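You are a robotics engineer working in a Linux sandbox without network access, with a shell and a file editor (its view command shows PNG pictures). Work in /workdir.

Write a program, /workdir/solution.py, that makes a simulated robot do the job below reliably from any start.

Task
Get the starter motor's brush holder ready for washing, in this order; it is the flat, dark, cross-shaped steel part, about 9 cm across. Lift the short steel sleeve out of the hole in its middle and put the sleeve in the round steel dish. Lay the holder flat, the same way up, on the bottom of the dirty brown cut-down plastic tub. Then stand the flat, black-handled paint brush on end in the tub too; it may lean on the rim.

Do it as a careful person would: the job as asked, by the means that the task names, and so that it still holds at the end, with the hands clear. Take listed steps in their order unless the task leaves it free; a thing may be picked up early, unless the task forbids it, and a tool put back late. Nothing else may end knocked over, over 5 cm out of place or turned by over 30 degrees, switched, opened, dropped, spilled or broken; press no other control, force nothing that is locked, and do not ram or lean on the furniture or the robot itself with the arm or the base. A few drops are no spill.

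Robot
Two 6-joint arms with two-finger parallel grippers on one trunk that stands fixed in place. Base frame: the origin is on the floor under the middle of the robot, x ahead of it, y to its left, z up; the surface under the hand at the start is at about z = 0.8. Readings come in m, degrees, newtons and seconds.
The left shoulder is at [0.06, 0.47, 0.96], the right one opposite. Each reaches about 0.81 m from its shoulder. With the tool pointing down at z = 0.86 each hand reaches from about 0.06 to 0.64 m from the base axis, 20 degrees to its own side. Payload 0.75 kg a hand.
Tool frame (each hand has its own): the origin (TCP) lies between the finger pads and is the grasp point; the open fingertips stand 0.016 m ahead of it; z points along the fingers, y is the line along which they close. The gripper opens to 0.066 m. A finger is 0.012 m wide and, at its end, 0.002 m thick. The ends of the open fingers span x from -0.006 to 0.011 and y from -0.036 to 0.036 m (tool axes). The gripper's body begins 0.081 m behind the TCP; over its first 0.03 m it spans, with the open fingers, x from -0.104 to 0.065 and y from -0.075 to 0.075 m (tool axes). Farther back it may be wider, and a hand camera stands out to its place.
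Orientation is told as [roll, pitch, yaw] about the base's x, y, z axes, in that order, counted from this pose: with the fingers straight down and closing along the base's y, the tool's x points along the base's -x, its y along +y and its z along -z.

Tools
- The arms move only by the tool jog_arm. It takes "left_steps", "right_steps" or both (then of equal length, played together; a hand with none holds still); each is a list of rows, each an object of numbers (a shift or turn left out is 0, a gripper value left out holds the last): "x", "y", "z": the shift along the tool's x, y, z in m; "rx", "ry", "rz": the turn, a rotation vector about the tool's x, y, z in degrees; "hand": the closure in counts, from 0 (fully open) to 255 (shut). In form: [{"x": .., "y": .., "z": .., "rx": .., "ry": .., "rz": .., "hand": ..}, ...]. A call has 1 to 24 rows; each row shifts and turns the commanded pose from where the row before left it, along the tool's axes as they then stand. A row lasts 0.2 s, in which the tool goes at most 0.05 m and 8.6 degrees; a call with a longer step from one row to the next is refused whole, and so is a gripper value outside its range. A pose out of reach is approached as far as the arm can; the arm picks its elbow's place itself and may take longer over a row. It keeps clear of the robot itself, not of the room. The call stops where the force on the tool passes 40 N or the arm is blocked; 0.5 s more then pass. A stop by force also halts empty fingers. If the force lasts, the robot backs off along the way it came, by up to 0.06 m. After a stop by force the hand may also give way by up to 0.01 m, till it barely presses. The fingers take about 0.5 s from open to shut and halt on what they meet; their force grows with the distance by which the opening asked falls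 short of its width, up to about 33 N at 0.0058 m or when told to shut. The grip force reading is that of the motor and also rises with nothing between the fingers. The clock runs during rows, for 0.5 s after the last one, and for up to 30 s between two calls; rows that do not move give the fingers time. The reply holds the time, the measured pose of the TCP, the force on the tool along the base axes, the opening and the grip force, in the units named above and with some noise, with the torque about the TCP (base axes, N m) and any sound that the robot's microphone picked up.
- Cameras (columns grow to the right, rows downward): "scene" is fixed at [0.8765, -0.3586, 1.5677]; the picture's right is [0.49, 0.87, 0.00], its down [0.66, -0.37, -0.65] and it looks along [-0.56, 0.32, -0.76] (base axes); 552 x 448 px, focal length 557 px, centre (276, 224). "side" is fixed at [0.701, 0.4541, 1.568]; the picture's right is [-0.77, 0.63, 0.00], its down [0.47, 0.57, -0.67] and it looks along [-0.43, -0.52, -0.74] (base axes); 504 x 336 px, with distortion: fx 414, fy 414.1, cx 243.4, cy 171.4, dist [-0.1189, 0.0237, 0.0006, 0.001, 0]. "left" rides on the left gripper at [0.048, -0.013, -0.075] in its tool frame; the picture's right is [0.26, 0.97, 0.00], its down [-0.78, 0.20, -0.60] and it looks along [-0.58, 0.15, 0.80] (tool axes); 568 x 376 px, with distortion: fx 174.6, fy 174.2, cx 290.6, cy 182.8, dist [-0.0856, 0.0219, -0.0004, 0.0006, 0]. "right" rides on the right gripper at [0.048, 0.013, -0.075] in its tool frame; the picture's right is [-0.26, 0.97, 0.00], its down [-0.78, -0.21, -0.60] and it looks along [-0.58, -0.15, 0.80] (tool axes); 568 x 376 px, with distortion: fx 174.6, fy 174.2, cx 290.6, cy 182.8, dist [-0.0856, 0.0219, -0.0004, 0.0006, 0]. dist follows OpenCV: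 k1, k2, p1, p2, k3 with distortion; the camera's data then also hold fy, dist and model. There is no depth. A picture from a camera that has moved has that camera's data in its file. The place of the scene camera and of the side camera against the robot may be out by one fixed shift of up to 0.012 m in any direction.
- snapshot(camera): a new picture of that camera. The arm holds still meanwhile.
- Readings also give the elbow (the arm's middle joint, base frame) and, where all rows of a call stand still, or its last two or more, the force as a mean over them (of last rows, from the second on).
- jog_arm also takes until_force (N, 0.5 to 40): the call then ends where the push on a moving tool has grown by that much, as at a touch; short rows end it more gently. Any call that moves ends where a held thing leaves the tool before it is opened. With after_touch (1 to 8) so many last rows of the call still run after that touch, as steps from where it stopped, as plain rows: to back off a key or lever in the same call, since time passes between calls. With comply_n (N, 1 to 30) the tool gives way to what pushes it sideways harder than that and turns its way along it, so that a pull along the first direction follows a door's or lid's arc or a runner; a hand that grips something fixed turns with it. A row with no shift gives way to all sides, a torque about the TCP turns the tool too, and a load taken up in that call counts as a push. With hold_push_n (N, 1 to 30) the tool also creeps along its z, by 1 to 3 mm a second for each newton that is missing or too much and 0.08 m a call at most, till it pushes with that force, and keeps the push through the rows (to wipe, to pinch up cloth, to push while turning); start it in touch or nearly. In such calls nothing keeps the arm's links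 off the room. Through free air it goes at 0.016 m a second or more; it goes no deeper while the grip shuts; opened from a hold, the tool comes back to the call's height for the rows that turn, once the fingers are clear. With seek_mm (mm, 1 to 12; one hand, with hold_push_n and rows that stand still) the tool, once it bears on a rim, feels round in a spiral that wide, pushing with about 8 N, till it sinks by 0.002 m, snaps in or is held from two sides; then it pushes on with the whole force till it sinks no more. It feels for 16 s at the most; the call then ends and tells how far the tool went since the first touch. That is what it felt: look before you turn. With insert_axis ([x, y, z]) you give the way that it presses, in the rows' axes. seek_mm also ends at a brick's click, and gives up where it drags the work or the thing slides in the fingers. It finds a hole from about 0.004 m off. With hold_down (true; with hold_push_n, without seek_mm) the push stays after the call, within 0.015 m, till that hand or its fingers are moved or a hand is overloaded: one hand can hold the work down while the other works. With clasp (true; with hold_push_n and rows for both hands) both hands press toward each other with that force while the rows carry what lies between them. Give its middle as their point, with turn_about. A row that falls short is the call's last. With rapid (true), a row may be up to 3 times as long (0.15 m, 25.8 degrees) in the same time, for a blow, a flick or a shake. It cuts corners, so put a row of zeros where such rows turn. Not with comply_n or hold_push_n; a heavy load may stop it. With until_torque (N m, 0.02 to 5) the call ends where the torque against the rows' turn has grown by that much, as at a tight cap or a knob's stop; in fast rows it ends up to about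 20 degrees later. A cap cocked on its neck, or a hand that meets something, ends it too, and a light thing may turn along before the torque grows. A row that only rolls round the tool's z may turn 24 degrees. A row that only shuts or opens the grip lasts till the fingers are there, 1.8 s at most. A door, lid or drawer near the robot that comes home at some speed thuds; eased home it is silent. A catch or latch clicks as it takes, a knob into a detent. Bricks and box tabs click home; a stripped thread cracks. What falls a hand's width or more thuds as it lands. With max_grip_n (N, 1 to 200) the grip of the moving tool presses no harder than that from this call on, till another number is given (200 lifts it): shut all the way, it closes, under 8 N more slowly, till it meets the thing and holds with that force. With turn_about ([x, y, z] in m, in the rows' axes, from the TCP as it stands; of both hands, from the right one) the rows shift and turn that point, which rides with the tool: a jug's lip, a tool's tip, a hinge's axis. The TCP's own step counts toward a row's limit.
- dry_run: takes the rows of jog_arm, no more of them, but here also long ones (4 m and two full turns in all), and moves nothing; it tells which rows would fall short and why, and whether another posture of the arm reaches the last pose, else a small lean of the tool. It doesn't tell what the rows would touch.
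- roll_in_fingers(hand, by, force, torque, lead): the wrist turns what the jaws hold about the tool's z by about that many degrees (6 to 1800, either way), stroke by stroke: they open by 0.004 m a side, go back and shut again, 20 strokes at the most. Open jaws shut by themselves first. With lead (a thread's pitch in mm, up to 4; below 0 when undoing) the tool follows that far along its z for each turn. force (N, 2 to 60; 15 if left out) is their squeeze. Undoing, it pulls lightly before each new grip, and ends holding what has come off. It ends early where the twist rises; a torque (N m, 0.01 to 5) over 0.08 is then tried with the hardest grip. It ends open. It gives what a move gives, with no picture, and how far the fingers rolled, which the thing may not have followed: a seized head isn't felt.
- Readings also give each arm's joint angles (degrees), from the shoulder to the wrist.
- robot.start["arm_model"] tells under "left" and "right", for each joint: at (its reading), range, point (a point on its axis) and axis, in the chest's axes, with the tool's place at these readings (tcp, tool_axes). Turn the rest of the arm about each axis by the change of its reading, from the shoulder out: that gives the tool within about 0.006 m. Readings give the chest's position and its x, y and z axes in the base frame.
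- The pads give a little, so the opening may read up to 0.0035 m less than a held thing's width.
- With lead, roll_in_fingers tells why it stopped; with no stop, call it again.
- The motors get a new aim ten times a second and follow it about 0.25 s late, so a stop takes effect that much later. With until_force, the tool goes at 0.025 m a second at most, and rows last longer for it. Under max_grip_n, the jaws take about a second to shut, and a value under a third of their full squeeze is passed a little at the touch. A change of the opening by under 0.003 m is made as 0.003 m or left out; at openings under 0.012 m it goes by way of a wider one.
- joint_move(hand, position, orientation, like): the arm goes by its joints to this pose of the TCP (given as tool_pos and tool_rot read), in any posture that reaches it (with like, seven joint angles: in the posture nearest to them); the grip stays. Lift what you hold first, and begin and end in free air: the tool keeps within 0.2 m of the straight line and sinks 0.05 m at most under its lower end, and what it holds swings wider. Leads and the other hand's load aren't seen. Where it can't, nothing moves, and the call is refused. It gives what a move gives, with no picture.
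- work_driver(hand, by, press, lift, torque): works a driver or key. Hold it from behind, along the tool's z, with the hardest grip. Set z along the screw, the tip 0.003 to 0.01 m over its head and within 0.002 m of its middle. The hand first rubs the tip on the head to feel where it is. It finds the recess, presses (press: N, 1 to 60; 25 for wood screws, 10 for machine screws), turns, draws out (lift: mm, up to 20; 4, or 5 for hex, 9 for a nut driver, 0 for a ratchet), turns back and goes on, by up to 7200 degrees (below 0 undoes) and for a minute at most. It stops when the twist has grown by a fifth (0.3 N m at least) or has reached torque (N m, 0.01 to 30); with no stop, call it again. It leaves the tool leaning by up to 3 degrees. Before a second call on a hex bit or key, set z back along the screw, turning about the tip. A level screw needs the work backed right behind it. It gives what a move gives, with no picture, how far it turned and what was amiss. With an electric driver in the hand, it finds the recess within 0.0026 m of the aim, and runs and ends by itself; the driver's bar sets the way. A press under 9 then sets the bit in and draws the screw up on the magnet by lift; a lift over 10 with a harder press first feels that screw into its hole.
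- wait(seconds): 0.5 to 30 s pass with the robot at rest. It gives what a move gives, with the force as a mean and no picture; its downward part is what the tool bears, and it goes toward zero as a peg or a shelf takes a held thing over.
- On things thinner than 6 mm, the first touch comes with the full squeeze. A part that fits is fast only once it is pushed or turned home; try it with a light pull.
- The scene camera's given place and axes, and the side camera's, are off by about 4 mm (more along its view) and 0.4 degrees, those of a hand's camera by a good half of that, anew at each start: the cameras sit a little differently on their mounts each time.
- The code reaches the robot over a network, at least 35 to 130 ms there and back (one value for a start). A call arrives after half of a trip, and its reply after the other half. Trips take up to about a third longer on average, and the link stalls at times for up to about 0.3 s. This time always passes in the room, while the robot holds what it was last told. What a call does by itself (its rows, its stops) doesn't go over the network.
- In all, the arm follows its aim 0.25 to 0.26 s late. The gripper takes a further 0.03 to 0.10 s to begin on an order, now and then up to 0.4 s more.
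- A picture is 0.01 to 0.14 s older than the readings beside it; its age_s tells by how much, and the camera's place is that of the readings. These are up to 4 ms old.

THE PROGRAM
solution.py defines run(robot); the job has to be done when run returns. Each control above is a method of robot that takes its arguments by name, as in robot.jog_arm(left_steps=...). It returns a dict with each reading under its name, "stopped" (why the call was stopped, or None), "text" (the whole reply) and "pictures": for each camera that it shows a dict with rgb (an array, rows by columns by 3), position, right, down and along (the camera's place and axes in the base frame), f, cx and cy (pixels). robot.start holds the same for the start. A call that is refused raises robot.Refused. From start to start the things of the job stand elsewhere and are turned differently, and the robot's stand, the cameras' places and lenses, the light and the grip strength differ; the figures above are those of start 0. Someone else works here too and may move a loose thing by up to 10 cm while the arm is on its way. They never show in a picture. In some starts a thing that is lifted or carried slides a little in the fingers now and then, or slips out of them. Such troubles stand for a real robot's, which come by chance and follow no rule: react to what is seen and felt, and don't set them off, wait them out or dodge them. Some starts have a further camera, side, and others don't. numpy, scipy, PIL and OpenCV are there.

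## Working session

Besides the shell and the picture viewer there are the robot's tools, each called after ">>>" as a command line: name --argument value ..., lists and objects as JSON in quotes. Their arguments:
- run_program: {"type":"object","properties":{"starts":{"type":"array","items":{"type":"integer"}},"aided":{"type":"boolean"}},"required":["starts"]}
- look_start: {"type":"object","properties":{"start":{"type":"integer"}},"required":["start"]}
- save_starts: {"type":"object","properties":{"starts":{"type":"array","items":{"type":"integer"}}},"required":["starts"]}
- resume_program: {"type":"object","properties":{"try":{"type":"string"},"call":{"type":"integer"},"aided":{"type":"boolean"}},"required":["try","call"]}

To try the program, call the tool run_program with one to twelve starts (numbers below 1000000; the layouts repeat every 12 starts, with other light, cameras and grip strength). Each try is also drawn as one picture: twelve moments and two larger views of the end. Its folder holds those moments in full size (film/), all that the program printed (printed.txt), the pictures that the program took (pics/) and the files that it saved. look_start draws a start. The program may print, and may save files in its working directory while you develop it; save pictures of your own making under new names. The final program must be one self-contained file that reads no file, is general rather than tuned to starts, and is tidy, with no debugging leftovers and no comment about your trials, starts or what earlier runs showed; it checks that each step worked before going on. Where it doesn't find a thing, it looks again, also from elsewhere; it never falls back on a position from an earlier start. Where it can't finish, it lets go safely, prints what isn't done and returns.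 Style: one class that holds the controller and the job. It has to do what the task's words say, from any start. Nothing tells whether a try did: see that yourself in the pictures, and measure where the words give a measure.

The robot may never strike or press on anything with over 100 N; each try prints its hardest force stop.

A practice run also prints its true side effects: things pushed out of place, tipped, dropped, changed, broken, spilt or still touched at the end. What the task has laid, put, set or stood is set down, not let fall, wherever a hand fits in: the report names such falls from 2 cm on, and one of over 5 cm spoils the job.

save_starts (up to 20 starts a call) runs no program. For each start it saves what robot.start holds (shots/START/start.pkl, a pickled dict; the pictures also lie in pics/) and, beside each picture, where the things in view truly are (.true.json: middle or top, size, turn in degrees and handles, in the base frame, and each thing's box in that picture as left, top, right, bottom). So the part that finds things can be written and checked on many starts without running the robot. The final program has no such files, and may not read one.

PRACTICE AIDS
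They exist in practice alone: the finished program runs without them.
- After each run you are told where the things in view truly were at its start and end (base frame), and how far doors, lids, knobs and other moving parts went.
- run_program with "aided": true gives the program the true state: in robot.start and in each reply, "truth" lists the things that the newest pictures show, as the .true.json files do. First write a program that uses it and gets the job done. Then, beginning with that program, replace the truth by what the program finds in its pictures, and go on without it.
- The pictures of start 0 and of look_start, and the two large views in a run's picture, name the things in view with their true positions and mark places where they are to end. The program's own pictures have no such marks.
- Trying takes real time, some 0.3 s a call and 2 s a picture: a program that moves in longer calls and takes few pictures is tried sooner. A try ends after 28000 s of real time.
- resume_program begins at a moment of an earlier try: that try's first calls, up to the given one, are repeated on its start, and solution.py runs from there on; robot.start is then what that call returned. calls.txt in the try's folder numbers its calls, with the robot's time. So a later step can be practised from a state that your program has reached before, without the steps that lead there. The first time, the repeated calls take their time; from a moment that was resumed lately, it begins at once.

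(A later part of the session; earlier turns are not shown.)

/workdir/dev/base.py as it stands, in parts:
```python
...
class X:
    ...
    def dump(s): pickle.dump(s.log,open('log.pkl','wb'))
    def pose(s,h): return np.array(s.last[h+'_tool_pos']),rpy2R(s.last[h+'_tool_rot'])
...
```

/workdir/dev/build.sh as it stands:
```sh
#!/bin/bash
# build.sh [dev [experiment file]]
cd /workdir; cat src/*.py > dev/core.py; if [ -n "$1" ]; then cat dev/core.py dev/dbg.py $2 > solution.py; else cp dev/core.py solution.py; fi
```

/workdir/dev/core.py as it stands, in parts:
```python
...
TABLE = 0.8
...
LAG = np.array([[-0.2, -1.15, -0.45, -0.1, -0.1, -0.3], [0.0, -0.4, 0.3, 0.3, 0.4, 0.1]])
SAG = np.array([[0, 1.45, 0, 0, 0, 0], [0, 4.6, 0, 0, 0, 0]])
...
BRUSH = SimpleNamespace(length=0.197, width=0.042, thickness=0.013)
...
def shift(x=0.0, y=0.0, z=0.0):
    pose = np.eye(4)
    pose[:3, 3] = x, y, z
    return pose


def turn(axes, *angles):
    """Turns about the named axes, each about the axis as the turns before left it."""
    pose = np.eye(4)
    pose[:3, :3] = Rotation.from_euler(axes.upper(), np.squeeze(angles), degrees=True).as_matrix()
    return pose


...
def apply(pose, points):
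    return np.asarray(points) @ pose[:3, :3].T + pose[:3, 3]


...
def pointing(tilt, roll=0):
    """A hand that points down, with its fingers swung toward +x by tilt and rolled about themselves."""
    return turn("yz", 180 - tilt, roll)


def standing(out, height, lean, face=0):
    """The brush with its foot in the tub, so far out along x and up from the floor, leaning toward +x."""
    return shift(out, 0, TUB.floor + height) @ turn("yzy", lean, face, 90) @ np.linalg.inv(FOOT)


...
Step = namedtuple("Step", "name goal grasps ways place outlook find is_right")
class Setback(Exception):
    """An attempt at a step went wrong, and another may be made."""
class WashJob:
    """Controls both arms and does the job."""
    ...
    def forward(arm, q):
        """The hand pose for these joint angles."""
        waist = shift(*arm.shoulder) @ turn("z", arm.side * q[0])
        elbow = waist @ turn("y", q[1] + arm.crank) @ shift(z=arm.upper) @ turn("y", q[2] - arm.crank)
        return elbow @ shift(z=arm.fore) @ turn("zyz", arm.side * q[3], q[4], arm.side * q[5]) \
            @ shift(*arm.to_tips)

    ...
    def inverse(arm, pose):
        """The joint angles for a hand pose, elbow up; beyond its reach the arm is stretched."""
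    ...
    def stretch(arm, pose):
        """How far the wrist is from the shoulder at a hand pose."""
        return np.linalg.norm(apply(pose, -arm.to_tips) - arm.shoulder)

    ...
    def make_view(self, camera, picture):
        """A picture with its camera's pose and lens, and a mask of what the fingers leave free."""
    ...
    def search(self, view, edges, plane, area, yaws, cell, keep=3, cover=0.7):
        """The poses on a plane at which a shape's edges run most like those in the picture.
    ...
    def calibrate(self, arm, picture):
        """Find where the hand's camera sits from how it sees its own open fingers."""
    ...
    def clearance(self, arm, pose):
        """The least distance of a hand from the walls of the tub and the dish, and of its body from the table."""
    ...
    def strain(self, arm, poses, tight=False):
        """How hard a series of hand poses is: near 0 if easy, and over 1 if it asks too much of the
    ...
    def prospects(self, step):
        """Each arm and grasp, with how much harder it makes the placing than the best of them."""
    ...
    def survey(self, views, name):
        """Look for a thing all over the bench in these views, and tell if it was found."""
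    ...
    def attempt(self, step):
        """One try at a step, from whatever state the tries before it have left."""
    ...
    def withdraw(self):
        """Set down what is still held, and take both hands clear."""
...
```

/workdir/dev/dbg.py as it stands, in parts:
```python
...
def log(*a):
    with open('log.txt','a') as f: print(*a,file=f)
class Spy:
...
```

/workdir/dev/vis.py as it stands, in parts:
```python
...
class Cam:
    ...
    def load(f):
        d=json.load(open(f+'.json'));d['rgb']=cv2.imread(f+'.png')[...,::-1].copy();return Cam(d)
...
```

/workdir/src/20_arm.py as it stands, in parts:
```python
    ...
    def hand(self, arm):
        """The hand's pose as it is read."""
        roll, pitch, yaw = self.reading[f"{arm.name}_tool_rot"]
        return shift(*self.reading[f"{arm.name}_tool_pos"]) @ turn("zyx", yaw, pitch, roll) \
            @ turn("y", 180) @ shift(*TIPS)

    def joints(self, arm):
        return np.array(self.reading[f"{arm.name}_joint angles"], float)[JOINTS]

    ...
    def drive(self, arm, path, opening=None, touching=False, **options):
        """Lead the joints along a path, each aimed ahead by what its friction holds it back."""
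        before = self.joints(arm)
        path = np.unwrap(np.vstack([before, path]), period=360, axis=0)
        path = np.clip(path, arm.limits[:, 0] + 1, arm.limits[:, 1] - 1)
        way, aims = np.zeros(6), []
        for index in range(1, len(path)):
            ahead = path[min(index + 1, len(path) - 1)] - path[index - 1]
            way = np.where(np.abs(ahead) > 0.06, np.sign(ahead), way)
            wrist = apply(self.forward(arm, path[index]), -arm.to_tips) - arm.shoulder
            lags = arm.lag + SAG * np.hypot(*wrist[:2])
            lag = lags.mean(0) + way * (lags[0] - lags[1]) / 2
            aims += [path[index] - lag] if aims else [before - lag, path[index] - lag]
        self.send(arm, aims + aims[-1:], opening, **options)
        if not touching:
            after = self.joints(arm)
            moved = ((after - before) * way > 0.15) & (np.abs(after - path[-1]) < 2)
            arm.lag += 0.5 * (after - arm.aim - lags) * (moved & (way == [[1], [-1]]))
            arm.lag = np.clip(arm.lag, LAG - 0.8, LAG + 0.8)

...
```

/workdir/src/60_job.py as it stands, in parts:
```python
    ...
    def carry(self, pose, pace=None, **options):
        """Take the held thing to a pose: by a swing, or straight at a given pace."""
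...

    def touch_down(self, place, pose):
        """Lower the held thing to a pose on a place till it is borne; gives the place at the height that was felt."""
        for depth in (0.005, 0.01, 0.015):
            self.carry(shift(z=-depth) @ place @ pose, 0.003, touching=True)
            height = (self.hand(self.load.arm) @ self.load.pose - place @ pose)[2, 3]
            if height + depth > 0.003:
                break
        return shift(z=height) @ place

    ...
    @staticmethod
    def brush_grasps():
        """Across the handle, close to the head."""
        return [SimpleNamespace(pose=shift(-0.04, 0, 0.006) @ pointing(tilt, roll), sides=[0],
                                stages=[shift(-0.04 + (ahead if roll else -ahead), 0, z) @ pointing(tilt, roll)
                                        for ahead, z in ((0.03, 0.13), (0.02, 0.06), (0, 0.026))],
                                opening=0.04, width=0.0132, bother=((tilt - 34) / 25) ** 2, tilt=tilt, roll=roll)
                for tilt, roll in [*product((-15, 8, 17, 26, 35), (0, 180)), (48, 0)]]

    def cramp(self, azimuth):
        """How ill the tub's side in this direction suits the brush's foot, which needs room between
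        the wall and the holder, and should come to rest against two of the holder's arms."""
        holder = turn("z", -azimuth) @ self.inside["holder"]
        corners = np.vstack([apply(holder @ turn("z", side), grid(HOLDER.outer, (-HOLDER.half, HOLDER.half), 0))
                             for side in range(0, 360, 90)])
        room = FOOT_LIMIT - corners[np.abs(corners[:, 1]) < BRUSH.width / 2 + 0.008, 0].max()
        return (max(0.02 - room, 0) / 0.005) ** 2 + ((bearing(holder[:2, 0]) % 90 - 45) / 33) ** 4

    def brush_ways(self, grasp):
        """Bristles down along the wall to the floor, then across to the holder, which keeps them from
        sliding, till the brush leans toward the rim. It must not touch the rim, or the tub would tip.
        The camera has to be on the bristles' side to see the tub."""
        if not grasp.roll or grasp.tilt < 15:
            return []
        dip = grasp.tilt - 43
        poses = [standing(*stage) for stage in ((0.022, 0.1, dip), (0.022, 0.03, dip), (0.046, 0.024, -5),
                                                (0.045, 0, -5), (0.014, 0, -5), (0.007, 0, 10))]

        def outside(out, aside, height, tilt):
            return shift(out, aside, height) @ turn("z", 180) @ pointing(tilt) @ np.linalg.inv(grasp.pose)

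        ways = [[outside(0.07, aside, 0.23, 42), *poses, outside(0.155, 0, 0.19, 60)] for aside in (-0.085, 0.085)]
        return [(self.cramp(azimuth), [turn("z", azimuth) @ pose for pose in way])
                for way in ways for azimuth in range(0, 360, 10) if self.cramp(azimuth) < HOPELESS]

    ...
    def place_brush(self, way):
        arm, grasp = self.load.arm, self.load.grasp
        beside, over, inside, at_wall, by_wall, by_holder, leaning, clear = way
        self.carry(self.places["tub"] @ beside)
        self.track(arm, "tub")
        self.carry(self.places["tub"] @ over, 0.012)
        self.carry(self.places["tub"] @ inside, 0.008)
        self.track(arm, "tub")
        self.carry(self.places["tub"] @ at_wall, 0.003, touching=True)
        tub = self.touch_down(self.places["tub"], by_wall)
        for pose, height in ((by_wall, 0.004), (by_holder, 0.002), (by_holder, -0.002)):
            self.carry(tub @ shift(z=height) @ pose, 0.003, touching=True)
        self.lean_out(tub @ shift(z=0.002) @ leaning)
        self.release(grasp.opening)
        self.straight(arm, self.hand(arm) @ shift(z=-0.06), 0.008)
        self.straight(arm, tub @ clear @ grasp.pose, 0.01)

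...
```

```bash
cd /workdir && cat > dev/t_lag2.py <<'E'
import sys,glob,pickle,numpy as np
sys.path.insert(0,'/workdir/dev')
from core import *
np.set_printoptions(precision=2,suppress=True,linewidth=220,floatmode='fixed')
class R:
    Refused=Exception
    start=pickle.load(open(sorted(glob.glob('/workdir/shots/*/start.pkl'))[0],'rb'))
J=WashJob(R())
rows=[]
for d in sorted(glob.glob('/workdir/runs/0[23]*/drives.pkl')):
    try: D=pickle.load(open(d,'rb'))
    except Exception: continue
    for r in D:
        arm=J.arms[r['arm']]
        path=np.unwrap(np.vstack([r['before'],r['path']]),period=360,axis=0);way=np.zeros(6)
        for i in range(1,len(path)):
            a=path[min(i+1,len(path)-1)]-path[i-1];way=np.where(np.abs(a)>.06,np.sign(a),way)
        wrist=apply(J.forward(arm,path[-1]),-arm.to_tips)-arm.shoulder
        lags=LAG+SAG*np.hypot(*wrist[:2]);lag=lags.mean(0)+way*(lags[0]-lags[1])/2
        moved=((r['after']-r['before'])*way>.15)&(np.abs(r['after']-path[-1])<2)
        rows.append(dict(run=d.split('/')[-2],arm=r['arm'],call=r['call'],T=r['touching'],way=way,moved=moved,res=r['after']-r['aim']-lag,q=r['after'],aim=r['aim'],load=r['load'],end=path[-1],mv=path[-1]-r['before'],last=path[-1]-path[-2]))
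pickle.dump(rows,open('/tmp/lagrows.pkl','wb'))
print(len(rows),len({r['run'] for r in rows}))
for j in (1,2):
  for w in (1,-1):
    print('joint',j,'way',w)
    for lo,hi in ((0,30),(30,35),(35,40),(40,45),(45,50),(50,60),(60,80),(80,100),(100,130)):
        x=np.array([r['res'][j] for r in rows if not r['T'] and r['way'][j]==w and r['moved'][j] and lo<=r['aim'][2]<hi])
        if len(x): print('   q2',lo,hi,len(x),'med %.2f sd %.2f p5 %.2f p95 %.2f'%(np.median(x),x.std(),*np.percentile(x,[5,95])))
E
python dev/t_lag2.py
```

```text
3245 54
joint 1 way 1
   q2 0 30 18 med 0.43 sd 0.53 p5 -0.59 p95 0.93
   q2 30 35 14 med 0.54 sd 0.55 p5 0.02 p95 1.51
   q2 35 40 21 med 0.33 sd 0.39 p5 -0.43 p95 0.73
   q2 40 45 29 med 0.31 sd 0.39 p5 -0.37 p95 0.80
   q2 45 50 59 med 0.20 sd 0.37 p5 -0.51 p95 0.64
   q2 50 60 142 med -0.02 sd 0.33 p5 -0.63 p95 0.52
   q2 60 80 313 med -0.01 sd 0.25 p5 -0.37 p95 0.40
   q2 80 100 189 med -0.02 sd 0.28 p5 -0.41 p95 0.32
   q2 100 130 93 med -0.05 sd 0.34 p5 -0.45 p95 0.33
joint 1 way -1
   q2 0 30 2 med -0.08 sd 0.60 p5 -0.62 p95 0.46
   q2 30 35 5 med 0.46 sd 0.23 p5 0.27 p95 0.83
   q2 35 40 10 med 0.15 sd 0.46 p5 -0.51 p95 0.77
   q2 40 45 15 med 0.30 sd 0.37 p5 -0.20 p95 0.92
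   q2 45 50 8 med 0.24 sd 0.56 p5 -0.87 p95 0.61
   q2 50 60 47 med 0.17 sd 0.37 p5 -0.43 p95 0.77
   q2 60 80 79 med 0.11 sd 0.34 p5 -0.34 p95 0.70
   q2 80 100 119 med 0.08 sd 0.32 p5 -0.46 p95 0.48
   q2 100 130 371 med -0.05 sd 0.34 p5 -0.63 p95 0.45
joint 2 way 1
   q2 30 35 2 med 0.22 sd 0.79 p5 -0.49 p95 0.93
   q2 35 40 12 med -0.24 sd 0.89 p5 -1.19 p95 1.30
   q2 40 45 24 med -0.41 sd 0.62 p5 -1.32 p95 0.77
   q2 45 50 30 med -0.33 sd 0.79 p5 -1.24 p95 1.13
   q2 50 60 65 med -0.17 sd 0.57 p5 -0.90 p95 0.77
   q2 60 80 182 med -0.17 sd 0.42 p5 -0.73 p95 0.66
   q2 80 100 146 med 0.05 sd 0.35 p5 -0.40 p95 0.69
   q2 100 130 368 med 0.23 sd 0.33 p5 -0.30 p95 0.77
joint 2 way -1
   q2 0 30 17 med -0.82 sd 1.05 p5 -1.81 p95 1.31
   q2 30 35 10 med -0.78 sd 0.73 p5 -1.79 p95 0.25
   q2 35 40 19 med -0.56 sd 0.72 p5 -1.33 p95 0.96
   q2 40 45 18 med -0.37 sd 0.72 p5 -1.37 p95 0.66
   q2 45 50 43 med -0.21 sd 0.73 p5 -1.10 p95 1.17
   q2 50 60 118 med -0.05 sd 0.49 p5 -0.82 p95 0.71
   q2 60 80 197 med 0.01 sd 0.41 p5 -0.60 p95 0.77
   q2 80 100 159 med -0.01 sd 0.36 p5 -0.49 p95 0.66
   q2 100 130 78 med 0.26 sd 0.29 p5 -0.21 p95 0.76
```

```bash
cd /workdir && cat > dev/t_lag3.py <<'E'
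import sys,glob,pickle,numpy as np
sys.path.insert(0,'/workdir/dev')
from core import *
np.set_printoptions(precision=2,suppress=True,linewidth=220,floatmode='fixed')
class R:
    Refused=Exception
    start=pickle.load(open(sorted(glob.glob('/workdir/shots/*/start.pkl'))[0],'rb'))
J=WashJob(R())
rows=pickle.load(open('/tmp/lagrows.pkl','rb'))
for r in rows:
    arm=J.arms[r['arm']];p=J.forward(arm,r['q'])[:3,3]
    r['J']=np.array([(J.forward(arm,r['q']+.1*np.eye(6)[k])[:3,3]-p)*1e4 for k in range(6)]).T
def replay(gain,qmin,clip=.8,show=False):
    S={};E=[];C=[]
    for r in rows:
        s=S.setdefault((r['run'],r['arm']),np.zeros((2,6)))
        way=r['way'];pred=s.mean(0)+way*(s[0]-s[1])/2
        e=r['res']-pred;x=r['J']@e
        big=abs(r['mv'][1])>1.5 and r['mv'][1]*way[1]>0
        if not r['T'] and big and r['load']: E.append(x)
        if r['T'] and r['load']=='brush' and big and r['mv'][1]>3 and r['mv'][2]<-3: C.append((x[2],r['run'][-7:],r['call']))
        if not r['T'] and r['aim'][2]>qmin:
            s+=gain*(r['res']-s)*(r['moved']&(way==[[1],[-1]]));s[:]=np.clip(s,-clip,clip)
    E=np.array(E);c=np.array([x[0] for x in C])
    print(f'gain {gain} qmin {qmin}: n {len(E)} rms',np.sqrt((E**2).mean(0)),'p99',np.percentile(abs(E),99,axis=0),'| cross n',len(c),'mean %.1f sd %.1f max %.1f'%(c.mean(),c.std(),c.max()))
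    if show: print([(round(a,1),b) for a,b,_ in C])
for g,q in ((.5,0),(.5,40),(.5,50),(.3,0),(.3,40),(.3,50),(.2,50),(0,0)): replay(g,q,show=(g,q) in((.5,0),(.3,50)))
E
python dev/t_lag3.py
```

```text
gain 0.5 qmin 0: n 405 rms [1.45 1.39 2.31] p99 [3.95 3.45 6.57] | cross n 42 mean -0.6 sd 2.9 max 10.0
[(np.float64(-1.8), 'tart112'), (np.float64(-0.7), 'tart113'), (np.float64(-3.6), 'tart116'), (np.float64(-3.2), 'tart117'), (np.float64(-2.1), 'tart117'), (np.float64(-2.9), 'tart117'), (np.float64(-3.4), 'tart117'), (np.float64(-2.0), 'tart117'), (np.float64(-2.5), 'tart117'), (np.float64(-6.0), 'tart117'), (np.float64(3.7), 'tart119'), (np.float64(0.3), 'tart122'), (np.float64(-4.1), 'tart116'), (np.float64(-4.1), 'tart117'), (np.float64(-0.5), 'tart119'), (np.float64(1.9), 'tart124'), (np.float64(2.2), 'tart126'), (np.float64(-1.3), 'tart127'), (np.float64(-2.0), 'tart128'), (np.float64(3.0), 'tart129'), (np.float64(0.6), 'tart131'), (np.float64(0.9), 'tart130'), (np.float64(1.0), 'tart131'), (np.float64(2.6), 'tart132'), (np.float64(-1.7), 'tart133'), (np.float64(-0.7), 'tart134'), (np.float64(-1.1), 'tart135'), (np.float64(0.0), 'tart136'), (np.float64(-2.3), 'tart140'), (np.float64(-2.2), 'tart144'), (np.float64(-1.9), 'tart119'), (np.float64(-0.6), 'tart126'), (np.float64(0.9), 'tart135'), (np.float64(-4.2), 'tart140'), (np.float64(-0.7), 'tart140'), (np.float64(10.0), 'tart119'), (np.float64(-0.8), 'tart126'), (np.float64(0.2), 'tart128'), (np.float64(2.2), 'tart130'), (np.float64(-0.8), 'tart135'), (np.float64(6.8), 'tart140'), (np.float64(-2.4), 'tart144')]
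gain 0.5 qmin 40: n 405 rms [1.45 1.39 2.29] p99 [3.55 3.45 6.57] | cross n 42 mean -1.3 sd 2.1 max 3.0
gain 0.5 qmin 50: n 405 rms [1.47 1.37 2.34] p99 [3.52 3.45 6.55] | cross n 42 mean -1.5 sd 2.3 max 2.7
gain 0.3 qmin 0: n 405 rms [1.40 1.35 2.01] p99 [3.41 3.23 6.07] | cross n 42 mean -1.0 sd 2.3 max 5.5
gain 0.3 qmin 40: n 405 rms [1.40 1.35 2.03] p99 [3.41 3.23 6.03] | cross n 42 mean -1.5 sd 1.8 max 1.9
gain 0.3 qmin 50: n 405 rms [1.41 1.33 2.12] p99 [3.41 3.24 6.07] | cross n 42 mean -1.7 sd 1.9 max 1.9
[(np.float64(-1.7), 'tart112'), (np.float64(-0.6), 'tart113'), (np.float64(-4.6), 'tart116'), (np.float64(-3.4), 'tart117'), (np.float64(-1.6), 'tart117'), (np.float64(-2.6), 'tart117'), (np.float64(-4.0), 'tart117'), (np.float64(-3.0), 'tart117'), (np.float64(-3.2), 'tart117'), (np.float64(-4.8), 'tart117'), (np.float64(-0.6), 'tart119'), (np.float64(-0.9), 'tart122'), (np.float64(-4.0), 'tart116'), (np.float64(-3.5), 'tart117'), (np.float64(-1.3), 'tart119'), (np.float64(0.9), 'tart124'), (np.float64(1.8), 'tart126'), (np.float64(-0.5), 'tart127'), (np.float64(-2.5), 'tart128'), (np.float64(0.5), 'tart129'), (np.float64(-1.4), 'tart131'), (np.float64(0.4), 'tart130'), (np.float64(1.0), 'tart131'), (np.float64(0.6), 'tart132'), (np.float64(-1.4), 'tart133'), (np.float64(-2.4), 'tart134'), (np.float64(-1.2), 'tart135'), (np.float64(-1.0), 'tart136'), (np.float64(-7.1), 'tart140'), (np.float64(-2.0), 'tart144'), (np.float64(-0.3), 'tart119'), (np.float64(-1.0), 'tart126'), (np.float64(-0.0), 'tart135'), (np.float64(-3.7), 'tart140'), (np.float64(-1.1), 'tart140'), (np.float64(-0.2), 'tart119'), (np.float64(-0.8), 'tart126'), (np.float64(-3.7), 'tart128'), (np.float64(1.9), 'tart130'), (np.float64(-1.3), 'tart135'), (np.float64(-4.4), 'tart140'), (np.float64(-2.5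), 'tart144')]
gain 0.2 qmin 50: n 405 rms [1.40 1.35 2.03] p99 [3.39 3.29 5.69] | cross n 42 mean -1.7 sd 1.7 max 1.5
gain 0 qmin 0: n 405 rms [1.44 1.58 2.13] p99 [3.52 3.68 6.16] | cross n 42 mean -1.9 sd 1.8 max 1.8
```

```bash
cd /workdir && cat > dev/t_fz.py <<'E'
import glob,re
# read foot height after the crossing minus felt floor height; true height beside it
for d in sorted(glob.glob('/workdir/runs/0[23]*')):
    try: L=open(d+'/log.txt').read().splitlines()
    except FileNotFoundError: continue
    seq=[];tz=None
    for l in L:
        m=re.search(r'TRUE brush .* z \[(\S+),',l)
        if m: tz=round(1e3*(float(m[1])-.804))
        m=re.search(r'NOTE foot r (\S+) z (\S+) az (\S+) lean (\S+)',l)
        if m: seq.append((float(m[1]),float(m[2]),float(m[4]),tz))
        if 'ATTEMPT' in l: seq=[]
        if 'GRIP' in l and seq:
            i=[k for k,s in enumerate(seq) if s[1]>15][-1];s=seq[i+1:]
            if len(s)>=5: print(d[-12:],'floor %.1f(%s) hop %.1f(%s) cross %.1f(%s) down %.1f(%s) lean %.1f(%s)'%(*[x for k in (-5,-4,-3,-2,-1) for x in (s[k][1]-(s[-5][1] if k>-5 else 0),s[k][3])],))
            seq=[]
E
python dev/t_fz.py
```

```text
028_start116 floor 1.2(0) hop -0.1(0) cross 0.1(0) down -0.2(0) lean 3.3(0)Traceback (most recent call last):
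  File "/workdir/dev/t_fz.py", line 14, in <module>
    i=[k for k,s in enumerate(seq) if s[1]>15][-1];s=seq[i+1:]
      ~~~~~~~~~~~~~~~~~~~~~~~~~~~~~~~~~~~~~~~~^^^^
IndexError: list index out of range
```

```bash
cd /workdir && sed -i 's/i=\[k for k,s in enumerate(seq) if s\[1\]>15\]\[-1\]/i=([-1]+[k for k,s in enumerate(seq) if s[1]>15])[-1]/' dev/t_fz.py && python dev/t_fz.py
```

```text
028_start116 floor 1.2(0) hop -0.1(0) cross 0.1(0) down -0.2(0) lean 3.3(0)
028_start117 floor -2.8(-1) hop 5.1(5) cross 0.4(1) down 2.4(3) lean 4.3(0)
028_start119 floor 1.9(0) hop -0.5(0) cross 4.0(5) down 1.8(3) lean 4.2(0)
028_start121 floor -7.4(-1) hop 4.4(4) cross 4.0(2) down 2.2(0) lean 3.7(-1)
029_start124 floor 4.0(0) hop 6.8(6) cross 5.7(6) down 1.8(2) lean 1.7(0)
029_start125 floor -6.8(1) hop 7.0(6) cross 7.4(6) down 1.2(-1) lean 1.9(2)
029_start126 floor 0.1(-1) hop 6.7(6) cross 7.0(7) down -0.3(-1) lean 7.9(0)
029_start127 floor 1.1(0) hop 3.0(3) cross 2.5(2) down 2.0(2) lean 2.4(1)
029_start128 floor -0.6(-1) hop 1.9(1) cross 2.5(2) down 0.4(0) lean 2.4(0)
029_start129 floor -1.2(-1) hop 3.7(3) cross 7.2(8) down -1.4(-1) lean 3.3(0)
029_start130 floor 1.3(-1) hop 7.2(6) cross 7.9(9) down 6.1(8) lean 4.5(0)
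030_start130 floor 1.7(-1) hop 1.7(1) cross 2.5(1) down 1.9(1) lean 6.8(1)
030_start131 floor -5.4(-1) hop 0.7(-1) cross 1.9(2) down 1.7(2) lean 6.8(0)
030_start132 floor -0.9(0) hop 1.6(1) cross 3.2(4) down -1.1(0) lean 2.5(0)
030_start133 floor -2.4(-1) hop 0.4(0) cross -0.2(0) down -0.6(0) lean 4.5(-1)
030_start134 floor -0.7(4) hop 3.5(7) cross 0.1(4) down -4.0(0) lean 4.2(4)
030_start135 floor -3.2(-1) hop 0.3(0) cross 0.6(-1) down 0.2(-1) lean 6.5(-1)
030_start136 floor 1.1(-1) hop 2.0(2) cross 0.3(1) down 0.1(1) lean 2.6(0)
030_start137 floor -9.8(-1) hop 6.1(4) cross 2.1(0) down 1.8(0) lean 0.6(0)
032_start140 floor 1.0(-1) hop 0.4(-1) cross -0.4(-1) down -0.3(-1) lean 4.0(-1)
032_start144 floor 4.3(-1) hop 1.8(1) cross -0.5(0) down -0.4(0) lean 2.7(0)
035_start119 floor 1.7(-1) hop 0.0(-1) cross -0.4(0) down -0.9(0) lean 4.4(-1)
035_start121 floor -5.4(1) hop 0.6(0) cross 0.4(0) down -0.1(0) lean 5.0(-1)
035_start126 floor 5.0(-1) hop 0.2(0) cross 1.4(1) down 0.0(1) lean 7.1(0)
035_start130 floor 4.3(0) hop 4.6(4) cross 4.4(7) down 4.1(7) lean 3.7(3)
035_start135 floor -3.7(-1) hop 3.1(3) cross 2.6(2) down 1.3(2) lean 6.1(-1)
035_start140 floor 2.8(-1) hop 0.1(-1) cross -2.2(-1) down -2.4(-1) lean 2.4(-1)
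035_start140 floor -10.5(1) hop 1.3(1) cross 0.8(0) down 0.7(0) lean 1.9(0)
036_start119 floor 0.9(3) hop 5.6(9) cross 11.6(17) down 8.3(13) lean 12.1(12)
036_start121 floor -8.7(0) hop 3.6(3) cross 2.8(0) down 2.6(0) lean 4.3(0)
036_start126 floor 4.7(-1) hop 3.2(3) cross 2.2(2) down 1.9(2) lean 7.1(1)
036_start128 floor 2.1(-1) hop 0.1(-1) cross 1.8(1) down 0.9(1) lean 2.3(0)
036_start130 floor -0.5(-1) hop 3.4(3) cross 4.1(6) down 2.6(6) lean 3.4(1)
036_start135 floor -1.2(-1) hop 3.3(3) cross 1.2(0) down 1.0(0) lean 5.7(-1)
036_start140 floor 3.0(5) hop 2.8(8) cross 8.7(12) down 7.2(12) lean 8.2(10)
036_start144 floor -1.7(0) hop 1.4(1) cross 0.1(1) down -0.7(1) lean 1.8(0)
```

```bash
cd /workdir && python - <<'E'
p='src/20_arm.py'
s=open(p).read()
s=s.replace('''        if not touching:
            after = self.joints(arm)
''','''        if not touching and arm.aim[2] > 40:        # a nearly straight arm tells little about its friction
            after = self.joints(arm)
''')
s=s.replace("arm.lag += 0.5 *","arm.lag += 0.3 *")
open(p,'w').write(s)
p='src/60_job.py'
s=open(p).read()
s=s.replace("(0.014, 0, -5), (0.007, 0, 10))]","(0.016, 0, -5), (0.01, 0, 10))]")
s=s.replace('''            self.carry(tub @ shift(z=height) @ pose, 0.003, touching=True)
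        self.lean_out''','''            self.carry(tub @ shift(z=height) @ pose, 0.003, touching=True)
        if self.height_over(tub @ by_holder) > 0.006:
            raise Setback("the brush came down on the holder")
        self.lean_out''')
s=s.replace('''    def touch_down(self, place, pose):''','''    def height_over(self, pose):
        """How far the held thing is above a pose."""
        return (self.hand(self.load.arm) @ self.load.pose - pose)[2, 3]

    def touch_down(self, place, pose):''')
s=s.replace('''            height = (self.hand(self.load.arm) @ self.load.pose - place @ pose)[2, 3]
''','''            height = self.height_over(place @ pose)
''')
s=s.replace('''[*product((-15, 8, 17, 26, 35), (0, 180)), (48, 0)]]''','''[*product((-15, 8, 17, 26, 35, 48), (0, 180)), (60, 180)]]''')
open(p,'w').write(s)
E
dev/build.sh dev; cat dev/e10.py; sed -n 76,90p runs/036_start140/calls.txt | cut -c1-150
```

```text
class Res(Dev):
    def go(s,now):
        start=s.robot.start['pictures']
        for arm in s.arms.values(): s.calibrate(arm,start[arm.name])
        views=[s.make_view(c,start[c]) for c in s.cameras]
        for n in("dish","tub","holder","brush"): s.survey(views,n)
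        s.reading=now
        for arm in s.arms.values(): arm.aim=s.joints(arm)
        s.arms['left'].parked=True
        s.inside['holder']=shift(.007,.01,.004)@turn('z',-75);s.places['holder']=s.places['tub']@s.inside['holder']
        s.places['brush']=s.places['tub']@turn('z',-100)@standing(.022,0,14);s.lost.add('brush')
        st=Step("brush","tub",s.brush_grasps,s.brush_ways,s.place_brush,(0.1,35,0.26),s.find_standing,s.stands_up)
        for _ in range(3):
            try: s.attempt(st);break
            except Setback as e: print(e)
        s.withdraw()
def run(robot):
    spy=Spy(robot);now=robot.start;spy.start=_pickle.load(open('/workdir/shots/101/start.pkl','rb'))
    Res(spy).go(now)
76 148.1 s jog_arm
77 150.7 s jog_arm
78 153.2 s jog_arm
79 153.3 s snapshot
80 157.8 s jog_arm
81 157.9 s snapshot
82 163.6 s jog_arm
83 163.7 s snapshot
84 168.8 s jog_arm
85 173.0 s jog_arm
86 173.1 s snapshot
87 181.5 s jog_arm
88 181.6 s snapshot
```

>>> save_starts --starts '[140,119]'

```text
shots/140: start.pkl, pics/000_scene.true.json, pics/000_right.true.json, pics/000_left.true.json, pics/000_side.true.json
shots/119: start.pkl, pics/000_scene.true.json, pics/000_right.true.json, pics/000_left.true.json, pics/000_side.true.json
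```

```bash
cd /workdir && cat > dev/e11.py <<'E'
START=140
HOLD={140:((0.572,-0.043),-147,(0.562,-0.05)),119:((0.557,0.008),-48,(0.547,0.015))}
class Res(Dev):
    def go(s,now):
        start=s.robot.start['pictures']
        for arm in s.arms.values(): s.calibrate(arm,start[arm.name])
        views=[s.make_view(c,start[c]) for c in s.cameras]
        for n in("dish","tub","holder","brush"): s.survey(views,n)
        s.reading=now
        for arm in s.arms.values(): arm.aim=s.joints(arm)
        s.arms['left'].parked=True
        h,y,t=HOLD[START];s.places['tub']=shift(*t,TABLE)
        s.inside['holder']=shift(h[0]-t[0],h[1]-t[1],.004)@turn('z',y);s.places['holder']=s.places['tub']@s.inside['holder']
        s.places['brush']=s.places['tub']@turn('z',-165)@standing(.022,0,14);s.lost.add('brush')
        st=Step("brush","tub",s.brush_grasps,s.brush_ways,s.place_brush,(0.1,35,0.26),s.find_standing,s.stands_up)
        for _ in range(4):
            try: s.attempt(st);break
            except Setback as e: print(e)
        s.withdraw()
def run(robot):
    spy=Spy(robot);now=robot.start;spy.start=_pickle.load(open(f'/workdir/shots/{START}/start.pkl','rb'))
    Res(spy).go(now)
E
dev/build.sh dev dev/e11.py
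```

```text
(no output)
```

>>> resume_program --try "036_start140" --call 78 --aided true

```text
start 140: the program ran to its end; ended at 187 s after 8 calls; force stops 0; side effects: none; picture: runs/038_start140/film.png
truly, at the start (base frame, m): keeper sleeve middle [0.46, 0.0, 0.809], turned -90.0 degrees; dish top [0.525, 0.21, 0.814], turned -122.0 degrees; brush holder middle [0.46, 0.0, 0.806], turned -90.0 degrees; paint brush middle [0.469, -0.268, 0.806], turned -174.0 degrees; cut-down tub middle [0.584, -0.056, 0.837], turned -9.0 degrees; steel parts dish middle [0.525, 0.21, 0.821], turned -122.0 degrees
truly, at the end (base frame, m): keeper sleeve middle [0.529, 0.205, 0.823], turned -56.0 degrees; dish top [0.525, 0.21, 0.814], turned -122.0 degrees; brush holder middle [0.572, -0.043, 0.81], turned -147.0 degrees; paint brush middle [0.51, -0.06, 0.883], turned 18.0 degrees; cut-down tub middle [0.562, -0.05, 0.837], turned -17.0 degrees; steel parts dish middle [0.525, 0.21, 0.821], turned -122.0 degrees
truly, parts that move: centre plate turns from 0 (shut) to 360 (open) degrees: 0 at the start, 0 to 0 on the way, 0 at the end; shift fork turns from 0 (shut) to 22 (open) degrees: -0 at the start, -0 to -0 on the way, -0 at the end; drive pinion slides from 0 (shut) to 15 (open) mm: -0 at the start, -0 to -0 on the way, -0 at the end
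neither hand can get at the brush
neither hand can get at the brush
neither hand can get at the brush
neither hand can get at the brush
```

```bash
cd /workdir && grep -v "TRUE \(sleeve\|dish\|holder\)" runs/038_start140/log.txt | head -50 | cut -c1-200
cat > dev/t_over.py <<'E'
import sys,glob,pickle,numpy as np
sys.path.insert(0,'/workdir/dev')
from core import *
np.set_printoptions(precision=2,suppress=True,linewidth=220)
class R:
    Refused=Exception
    start=pickle.load(open('/workdir/shots/140/start.pkl','rb'))
J=WashJob(R())
J.places={'tub':shift(.562,-.05,.8),'dish':shift(.525,.21,.8)}
J.inside['holder']=shift(.01,.007,.004)@turn('z',-147)
st=Step("brush","tub",J.brush_grasps,J.brush_ways,J.place_brush,(0.1,35,0.26),J.find_standing,J.stands_up)
P=J.prospects(st)
b=J.places['tub']@turn('z',-165)@standing(-.011,0,42,180)
flip = shift(z=BRUSH.thickness) @ turn("x", 180)
if b[2,2]<0:b=b@flip
for arm,g,on in P:
    poses=[b@p for p in g.stages+[g.pose]]
    print(arm.name,g.tilt,g.roll,'onward %.1f'%on,'strain %.1f'%J.strain(arm,poses),'stretch',np.array([J.stretch(arm,p) for p in poses]),'clear',np.array([J.clearance(arm,p) for p in poses])*1e3,J.inverse(arm,poses[-1]).round(0))
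E
python dev/t_over.py
```

```text
         TRUE brush [0.51, -0.06, 0.883] yaw 18.0 tilt 132 z [0.805, 0.962]
         TRUE tub [0.562, -0.05, 0.837] yaw -17.0 tilt 0 z [0.8, 0.874]
cal left [ 0.4  3.1  6.2 -0.   0.1 -0.1]
cal right [-2.1 -2.4  1.4  0.  -0.1  0.2]
      find dish rall 1.64 [542.7 209.9 807. ] yaw -0.2 slope 0.1 next [1.08, 0.83] 0.1s
      find dish rall 0.78 [504.6 205.4 806.1] yaw -0.0 slope 1.0 next [0.76, 0.72] 0.1s
      find dish rall 1.51 [529.3 190.5 802.2] yaw -0.0 slope 0.9 next [0.91, 0.69] 0.1s
      find dish rall 1.58 [533.6 214.2 808.1] yaw -0.2 slope 0.2 next [0.98, 0.9] 0.1s
      find tub rall 1.91 [599.6 -53.6 808.1] yaw -0.2 slope 0.1 next [1.39, 1.08] 0.1s
      find tub rall 1.19 [564.  -47.9 798.8] yaw 0.0 slope 2.8 next [1.07, 0.96] 0.1s
      find tub rall 1.07 [500.2 196.9 792.8] yaw -0.3 slope 7.9 next [1.01, 0.9] 0.1s
      find tub rall 1.87 [594.5 -45.  815.2] yaw -0.4 slope 0.4 next [1.36, 0.87] 0.1s
      find holder rall 1.45 [471.9   3.5 802.1] yaw -0.1 slope 0.1 next [0.92, 0.83] 0.3s
      find holder rall 1.08 [444.6   5.5 800.7] yaw 1.2 slope 0.6 next [0.92, 0.86] 0.3s
      find holder rall 1.46 [450.6 -11.  801.2] yaw -4.2 slope 0.6 next [0.96, 0.95] 0.3s
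      find holder rall 1.58 [466.   -0.5 802.1] yaw 0.1 slope 0.1 next [0.87, 0.82] 0.3s
      find brush rall 1.64 [ 478.7 -265.1  800.4] yaw -173.8 slope 0.1 next [0.92, 0.92] 1.5s
      find brush rall 1.19 [ 301.5 -272.5  805.3] yaw 96.4 slope 0.0 next [1.04, 1.0] 1.5s
      find brush rall 1.20 [ 300.6 -120.6  789.8] yaw 97.1 slope 0.0 next [1.15, 1.09] 1.4s
      find brush rall 1.49 [ 475.8 -271.9  800.3] yaw -172.7 slope 0.0 next [1.23, 1.15] 1.4s
ATTEMPT brush
  1 swing    r t165 at [ 437.  -62. 1022.] err [-1.2 -0.7 18.8] [-1.3 -0.5  0.6] q [ 56.  14.  87. -35.  46.  97.] F [-9.2, -12.4, -3.4] w 0.066 
  2 look right
      find tub r0.03 1.60 [554.1 -58.  795.1] yaw -0.0 slope 1.3 next [1.16] 0.1s
   STANDING lean 20.7 q 0.87 centre [-42.6  27.7 106.1]
  3 swing    r t170 at [ 508. -163. 1014.] err [-2.  -0.4 11.4] [-0.9 -0.7  0.2] q [ 21.  20.  81.  43.  61. -31.] F [-17.2, -4.8, -4.2] w 0.066 
  4 look right
      find tub r0.03 1.51 [560.9 -48.9 812.1] yaw -0.0 slope 2.1 next [0.89] 0.1s
   STANDING lean 54.6 q 0.77 centre [-37.2   0.2  67.5]
  5 swing    r t175 at [ 280. -400. 1037.] err [-0.4 -0.3  6.8] [-1.5 -1.6  0.4] q [ 16. -25. 116.   1.  88.   2.] F [12.7, 2.2, 4.5] w 0.066 
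  6 swing    l t180 at [503.  69. 999.] err [ 4.9  7.1 -3.8] [ 0.1  0.7 -0.1] q [ 38.  26.  70.  16.  52. -44.] F [-15.1, 12.9, -2.9] w 0.066 
  7 look left
      find tub r0.03 1.52 [558.6 -47.6 803.4] yaw -0.1 slope 1.3 next [1.04] 0.1s
   STANDING lean 41.1 q 1.25 centre [-55.3   4.2  86.8]
   PLACED brush False
PLAN brush left side 0 tilt 60 flip 1 pick 26.85 place 11.43
SETBACK neither hand can get at the brush
ATTEMPT brush
PLAN brush left side 0 tilt 60 flip 1 pick 26.85 place 11.43
SETBACK neither hand can get at the brush
ATTEMPT brush
PLAN brush left side 0 tilt 60 flip 1 pick 26.85 place 11.43
SETBACK neither hand can get at the brush
ATTEMPT brush
PLAN brush left side 0 tilt 60 flip 1 pick 26.85 place 11.43
SETBACK neither hand can get at the brush
  8 swing    l t187 at [ 282.  403. 1027.] err [ 2.4  3.2 -3.4] [-0.1  0.  -0.1] q [ 17. -23. 116.  -0.  87.   2.] F [11.2, -5.2, 4.0] w 0.066 
left -15 0 onward inf strain 332.5 stretch [0.84 0.8  0.79 0.78] clear [134.12  64.3   36.    16.49] [ 39.  76.  11.  59. 123.  75.]
left -15 180 onward inf strain 416.5 stretch [0.86 0.82 0.79 0.78] clear [90.26 45.5  33.53 28.59] [  39.   75.   11.   60.  123. -105.]
left 8 0 onward inf strain 263.4 stretch [0.82 0.78 0.77 0.76] clear [138.46  80.37  44.14  38.73] [ 42.  70.  11.  37. 117.  69.]
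left 8 180 onward inf strain 306.7 stretch [0.83 0.79 0.77 0.76] clear [91.26 55.28 44.14 38.73] [  42.   70.   11.   38.  117. -111.]
left 17 0 onward inf strain 228.9 stretch [0.81 0.77 0.76 0.75] clear [139.11  81.01  44.65  38.93] [ 44.  69.  11.  29. 114.  68.]
left 17 180 onward 10.4 strain 258.8 stretch [0.82 0.78 0.76 0.75] clear [91.83 56.   44.65 38.93] [  44.   69.   11.   29.  114. -112.]
left 26 0 onward inf strain 193.4 stretch [0.8  0.76 0.75 0.74] clear [139.81  81.71  45.26  39.26] [ 46.  67.  11.  21. 111.  67.]
left 26 180 onward 6.8 strain 212.3 stretch [0.81 0.77 0.75 0.74] clear [92.48 56.75 45.26 39.26] [  46.   67.   11.   21.  111. -113.]
left 35 0 onward inf strain 158.8 stretch [0.79 0.75 0.74 0.73] clear [140.55  82.46  45.94  39.71] [ 48.  66.  11.  12. 108.  66.]
left 35 180 onward 3.7 strain 169.3 stretch [0.79 0.75 0.73 0.72] clear [93.19 57.07 45.94 39.71] [  49.   66.   11.   12.  108. -113.]
left 48 0 onward inf strain 113.9 stretch [0.77 0.73 0.72 0.71] clear [140.78  83.59  47.01  40.53] [ 52.  65.  11.  -0. 103.  67.]
left 48 180 onward 4.5 strain 116.4 stretch [0.77 0.73 0.71 0.7 ] clear [94.28 55.96 47.01 40.53] [  52.   65.   11.   -0.  103. -113.]
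left 60 180 onward 12.3 strain 78.8 stretch [0.75 0.71 0.7  0.69] clear [94.75 54.98 48.05 41.44] [  56.   66.   11.  -11.   99. -111.]
right -15 0 onward inf strain 353.6 stretch [0.84 0.79 0.77 0.76] clear [134.12  64.3   36.    16.49] [ 36.  76.  11.  38. 149.  44.]
right -15 180 onward inf strain 486.0 stretch [0.87 0.81 0.77 0.76] clear [90.26 45.5  33.53 28.59] [  36.   75.   11.   39.  149. -135.]
right 8 0 onward inf strain 214.6 stretch [0.81 0.75 0.73 0.72] clear [138.46  80.37  44.14  38.73] [ 38.  70.  11.  21. 135.  33.]
right 8 180 onward inf strain 284.6 stretch [0.83 0.77 0.73 0.71] clear [91.26 55.28 44.14 38.73] [  38.   70.   11.   21.  135. -147.]
right 17 0 onward inf strain 159.5 stretch [0.79 0.73 0.71 0.7 ] clear [139.11  81.01  44.65  38.93] [ 39.  68.  11.  15. 129.  30.]
right 17 180 onward 1.1 strain 209.6 stretch [0.81 0.74 0.71 0.69] clear [91.83 56.   44.65 38.93] [  39.   68.   11.   16.  129. -149.]
right 26 0 onward inf strain 110.7 stretch [0.76 0.71 0.69 0.67] clear [139.81  81.71  45.26  39.26] [ 40.  66.  11.  11. 122.  29.]
right 26 180 onward 0.5 strain 144.6 stretch [0.78 0.72 0.68 0.67] clear [92.48 56.75 45.26 39.26] [  40.   66.   11.   11.  122. -151.]
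right 35 0 onward inf strain 70.8 stretch [0.74 0.68 0.66 0.65] clear [140.55  82.46  45.94  39.71] [ 41.  65.  11.   6. 116.  28.]
right 35 180 onward 0.1 strain 92.8 stretch [0.76 0.69 0.66 0.64] clear [93.19 57.07 45.94 39.71] [  41.   65.   11.    6.  116. -151.]
right 48 0 onward inf strain 31.6 stretch [0.7  0.64 0.62 0.61] clear [140.78  83.59  47.01  40.53] [ 43.  63.  11.  -0. 106.  28.]
right 48 180 onward 0.0 strain 41.7 stretch [0.71 0.65 0.62 0.6 ] clear [94.28 55.96 47.01 40.53] [  43.   56.   26.   -0.   98. -152.]
right 60 180 onward 1.0 strain 16.1 stretch [0.67 0.61 0.58 0.56] clear [94.75 54.98 48.05 41.44] [  46.   41.   55.   -6.   74. -148.]
```

```bash
cd /workdir && python - <<'E'
p='src/60_job.py'
s=open(p).read()
old=s[s.index('    def brush_grasps():'):s.index('    def cramp(')]
new='''    def brush_grasps():
        """Across the handle, close to the head; the steepest is for a brush whose handle sticks up."""
        def stages(tilt, roll):
            if tilt > 50:
                return (-0.04, 0.09), (-0.02, 0.05), (-0.01, 0.024)
            return [(ahead if roll else -ahead, z) for ahead, z in ((0.03, 0.13), (0.02, 0.06), (0, 0.026))]

        return [SimpleNamespace(pose=shift(-0.04, 0, 0.006) @ pointing(tilt, roll), sides=[0],
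                                stages=[shift(x - 0.04, 0, z) @ pointing(tilt, roll) for x, z in stages(tilt, roll)],
                                opening=0.04, width=0.0132, bother=((tilt - 34) / 25) ** 2, tilt=tilt, roll=roll)
                for tilt, roll in [*product((-15, 8, 17, 26, 35), (0, 180)), (48, 0), (60, 180)]]

'''
s=s.replace(old,new)
open(p,'w').write(s)
E
dev/build.sh dev dev/e11.py; python dev/t_over.py | tail -2
```

```text
right 48 0 onward inf strain 31.6 stretch [0.7  0.64 0.62 0.61] clear [140.78  83.59  47.01  40.53] [ 43.  63.  11.  -0. 106.  28.]
right 60 180 onward 1.0 strain 2.6 stretch [0.62 0.59 0.57 0.56] clear [117.49  77.33  56.    41.44] [  46.   41.   55.   -6.   74. -148.]
```

>>> resume_program --try "036_start140" --call 78 --aided true

```text
start 140: the program ran to its end; ended at 185 s after 8 calls; force stops 0; side effects: none; picture: runs/039_start140/film.png
truly, at the start (base frame, m): keeper sleeve middle [0.46, 0.0, 0.809], turned -90.0 degrees; dish top [0.525, 0.21, 0.814], turned -122.0 degrees; brush holder middle [0.46, 0.0, 0.806], turned -90.0 degrees; paint brush middle [0.469, -0.268, 0.806], turned -174.0 degrees; cut-down tub middle [0.584, -0.056, 0.837], turned -9.0 degrees; steel parts dish middle [0.525, 0.21, 0.821], turned -122.0 degrees
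truly, at the end (base frame, m): keeper sleeve middle [0.529, 0.205, 0.823], turned -56.0 degrees; dish top [0.525, 0.21, 0.814], turned -122.0 degrees; brush holder middle [0.572, -0.043, 0.81], turned -147.0 degrees; paint brush middle [0.51, -0.06, 0.883], turned 18.0 degrees; cut-down tub middle [0.562, -0.05, 0.837], turned -17.0 degrees; steel parts dish middle [0.525, 0.21, 0.821], turned -122.0 degrees
truly, parts that move: spring coil slides from 0 (shut) to 5 (open) mm: 0 at the start, 0 to 0 on the way, 0 at the end; shift fork turns from 0 (shut) to 22 (open) degrees: -0 at the start, -0 to -0 on the way, -0 at the end; centre plate turns from 0 (shut) to 360 (open) degrees: 0 at the start, 0 to 0 on the way, 0 at the end; drive pinion slides from 0 (shut) to 15 (open) mm: -0 at the start, -0 to -0 on the way, -0 at the end
neither hand can get at the brush
neither hand can get at the brush
neither hand can get at the brush
neither hand can get at the brush
```

```bash
cd /workdir && grep -v "TRUE \(sleeve\|dish\|holder\)" runs/039_start140/log.txt | tail -n +20| head -24 | cut -c1-200; ls runs/039_start140/pics
```

```text
      find brush rall 1.49 [ 475.8 -271.9  800.3] yaw -172.7 slope 0.0 next [1.23, 1.15] 1.3s
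ATTEMPT brush
  1 swing    r t164 at [ 437.  -60. 1023.] err [-1.1  1.  19.7] [-1.5 -0.5  0.5] q [ 56.  15.  86. -35.  46.  97.] F [-8.7, -12.7, -4.5] w 0.066 
  2 look right
      find tub r0.03 1.66 [554.3 -58.2 795.1] yaw -0.0 slope 1.3 next [1.02] 0.1s
   STANDING lean 6.9 q 0.83 centre [44.2 14.7 97.1]
  3 swing    r t169 at [ 508. -164. 1014.] err [-1.7 -0.6 11.2] [-0.9 -0.9  0.5] q [ 21.  19.  81.  43.  61. -31.] F [-17.6, -4.9, -4.4] w 0.066 
  4 look right
      find tub r0.03 1.52 [561.  -49.5 812.2] yaw -0.1 slope 1.7 next [1.04, 0.93] 0.1s
   STANDING lean 12.9 q 0.76 centre [-43.6 -14.9  97.4]
  5 swing    r t174 at [ 279. -400. 1037.] err [-0.9  0.1  7.3] [-1.6 -1.6  0.1] q [ 16. -25. 116.   2.  88.   1.] F [12.2, 3.8, 4.5] w 0.066 
  6 swing    l t178 at [503.  68. 999.] err [ 4.8  6.4 -3.8] [-0.1  0.9 -0.2] q [ 38.  26.  70.  16.  52. -43.] F [-14.4, 12.5, -2.7] w 0.066 
  7 look left
      find tub r0.03 1.53 [558.9 -47.9 803.2] yaw -0.1 slope 1.5 next [1.02] 0.1s
   STANDING lean 41.5 q 1.23 centre [-53.7  -0.3  81.9]
   PLACED brush False
PLAN brush right side 0 tilt 60 flip 1 pick 8.25 place 1.26
SETBACK neither hand can get at the brush
ATTEMPT brush
PLAN brush right side 0 tilt 60 flip 1 pick 8.25 place 1.26
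SETBACK neither hand can get at the brush
ATTEMPT brush
PLAN brush right side 0 tilt 60 flip 1 pick 8.25 place 1.26
SETBACK neither hand can get at the brush
106_right.json
106_right.png
108_right.json
108_right.png
112_left.json
112_left.png
```

```bash
cd /workdir && python - <<'E'
p='src/60_job.py'
s=open(p).read()
old=s[s.index('    def brush_grasps():'):s.index('    def cramp(')]
new='''    def brush_grasps():
        """Across the handle, close to the head."""
        return [SimpleNamespace(pose=shift(-0.04, 0, 0.006) @ pointing(tilt, roll), sides=[0],
                                stages=[shift(-0.04 + (ahead if roll else -ahead), 0, z) @ pointing(tilt, roll)
                                        for ahead, z in ((0.03, 0.13), (0.02, 0.06), (0, 0.026))],
                                opening=0.04, width=0.0132, bother=((tilt - 34) / 25) ** 2, tilt=tilt, roll=roll)
                for tilt, roll in [*product((-15, 8, 17, 26, 35), (0, 180)), (48, 0)]]

'''
s=s.replace(old,new)
open(p,'w').write(s)
E
dev/build.sh dev; diff /tmp/sol_v031.py dev/core.py
```

```text
46c46
< GRIP_OUT = 0.048                        # and how far out its grip is when it leans well
---
> GRIP_OUT = 0.045                        # and how far out its grip is when it leans well
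259c259
<         if not touching:
---
>         if not touching and arm.aim[2] > 40:        # a nearly straight arm tells little about its friction
262c262
<             arm.lag += 0.5 * (after - arm.aim - lags) * (moved & (way == [[1], [-1]]))
---
>             arm.lag += 0.3 * (after - arm.aim - lags) * (moved & (way == [[1], [-1]]))
821a822,825
>     def height_over(self, pose):
>         """How far the held thing is above a pose."""
>         return (self.hand(self.load.arm) @ self.load.pose - pose)[2, 3]
> 
826c830
<             height = (self.hand(self.load.arm) @ self.load.pose - place @ pose)[2, 3]
---
>             height = self.height_over(place @ pose)
949c953
<                                                 (0.045, 0, -5), (0.02, 0, -5), (0.02, 0, 12))]
---
>                                                 (0.045, 0, -5), (0.016, 0, -5), (0.01, 0, 10))]
959c963
<         """Look for the tub on whose floor the held brush stands; None if it is not clearly seen there."""
---
>         """Look for the tub on whose floor the held brush stands; its last place holds if it is not seen there."""
963,964c967,968
<         return next((fit.pose for fit in fits if fit.quality > SURE
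<                      and abs(between(fit.pose, brush @ FOOT)[2] - TUB.floor) < 0.01), None)
---
>         return next((fit.pose for fit in fits if fit.quality > LIKELY
>                      and abs(between(fit.pose, brush @ FOOT)[2] - TUB.floor) < 0.01), self.places["tub"])
971c975
<         for _ in range(3):
---
>         for _ in range(5):
973,976c977
<             tub = self.tub_around(brush)
<             if tub is None:
<                 return
<             self.places["tub"] = tub
---
>             tub = self.places["tub"] = self.tub_around(brush)
979c980
<             if abs(lack) < 0.0025 and abs(aside) < 0.006:
---
>             if abs(lack) < 0.002 and abs(aside) < 0.005:
981c982
<             tilt = turn("y", np.clip(np.degrees(lack / apart(FOOT, grip)), -4, 4))
---
>             tilt = turn("y", np.clip(np.degrees(lack / apart(FOOT, grip)), -5, 5))
995c996
<         for pose, height in ((by_wall, 0.003), (by_holder, 0.001), (by_holder, -0.002)):
---
>         for pose, height in ((by_wall, 0.004), (by_holder, 0.002), (by_holder, -0.002)):
996a998,999
>         if self.height_over(tub @ by_holder) > 0.006:
>             raise Setback("the brush came down on the holder")
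```

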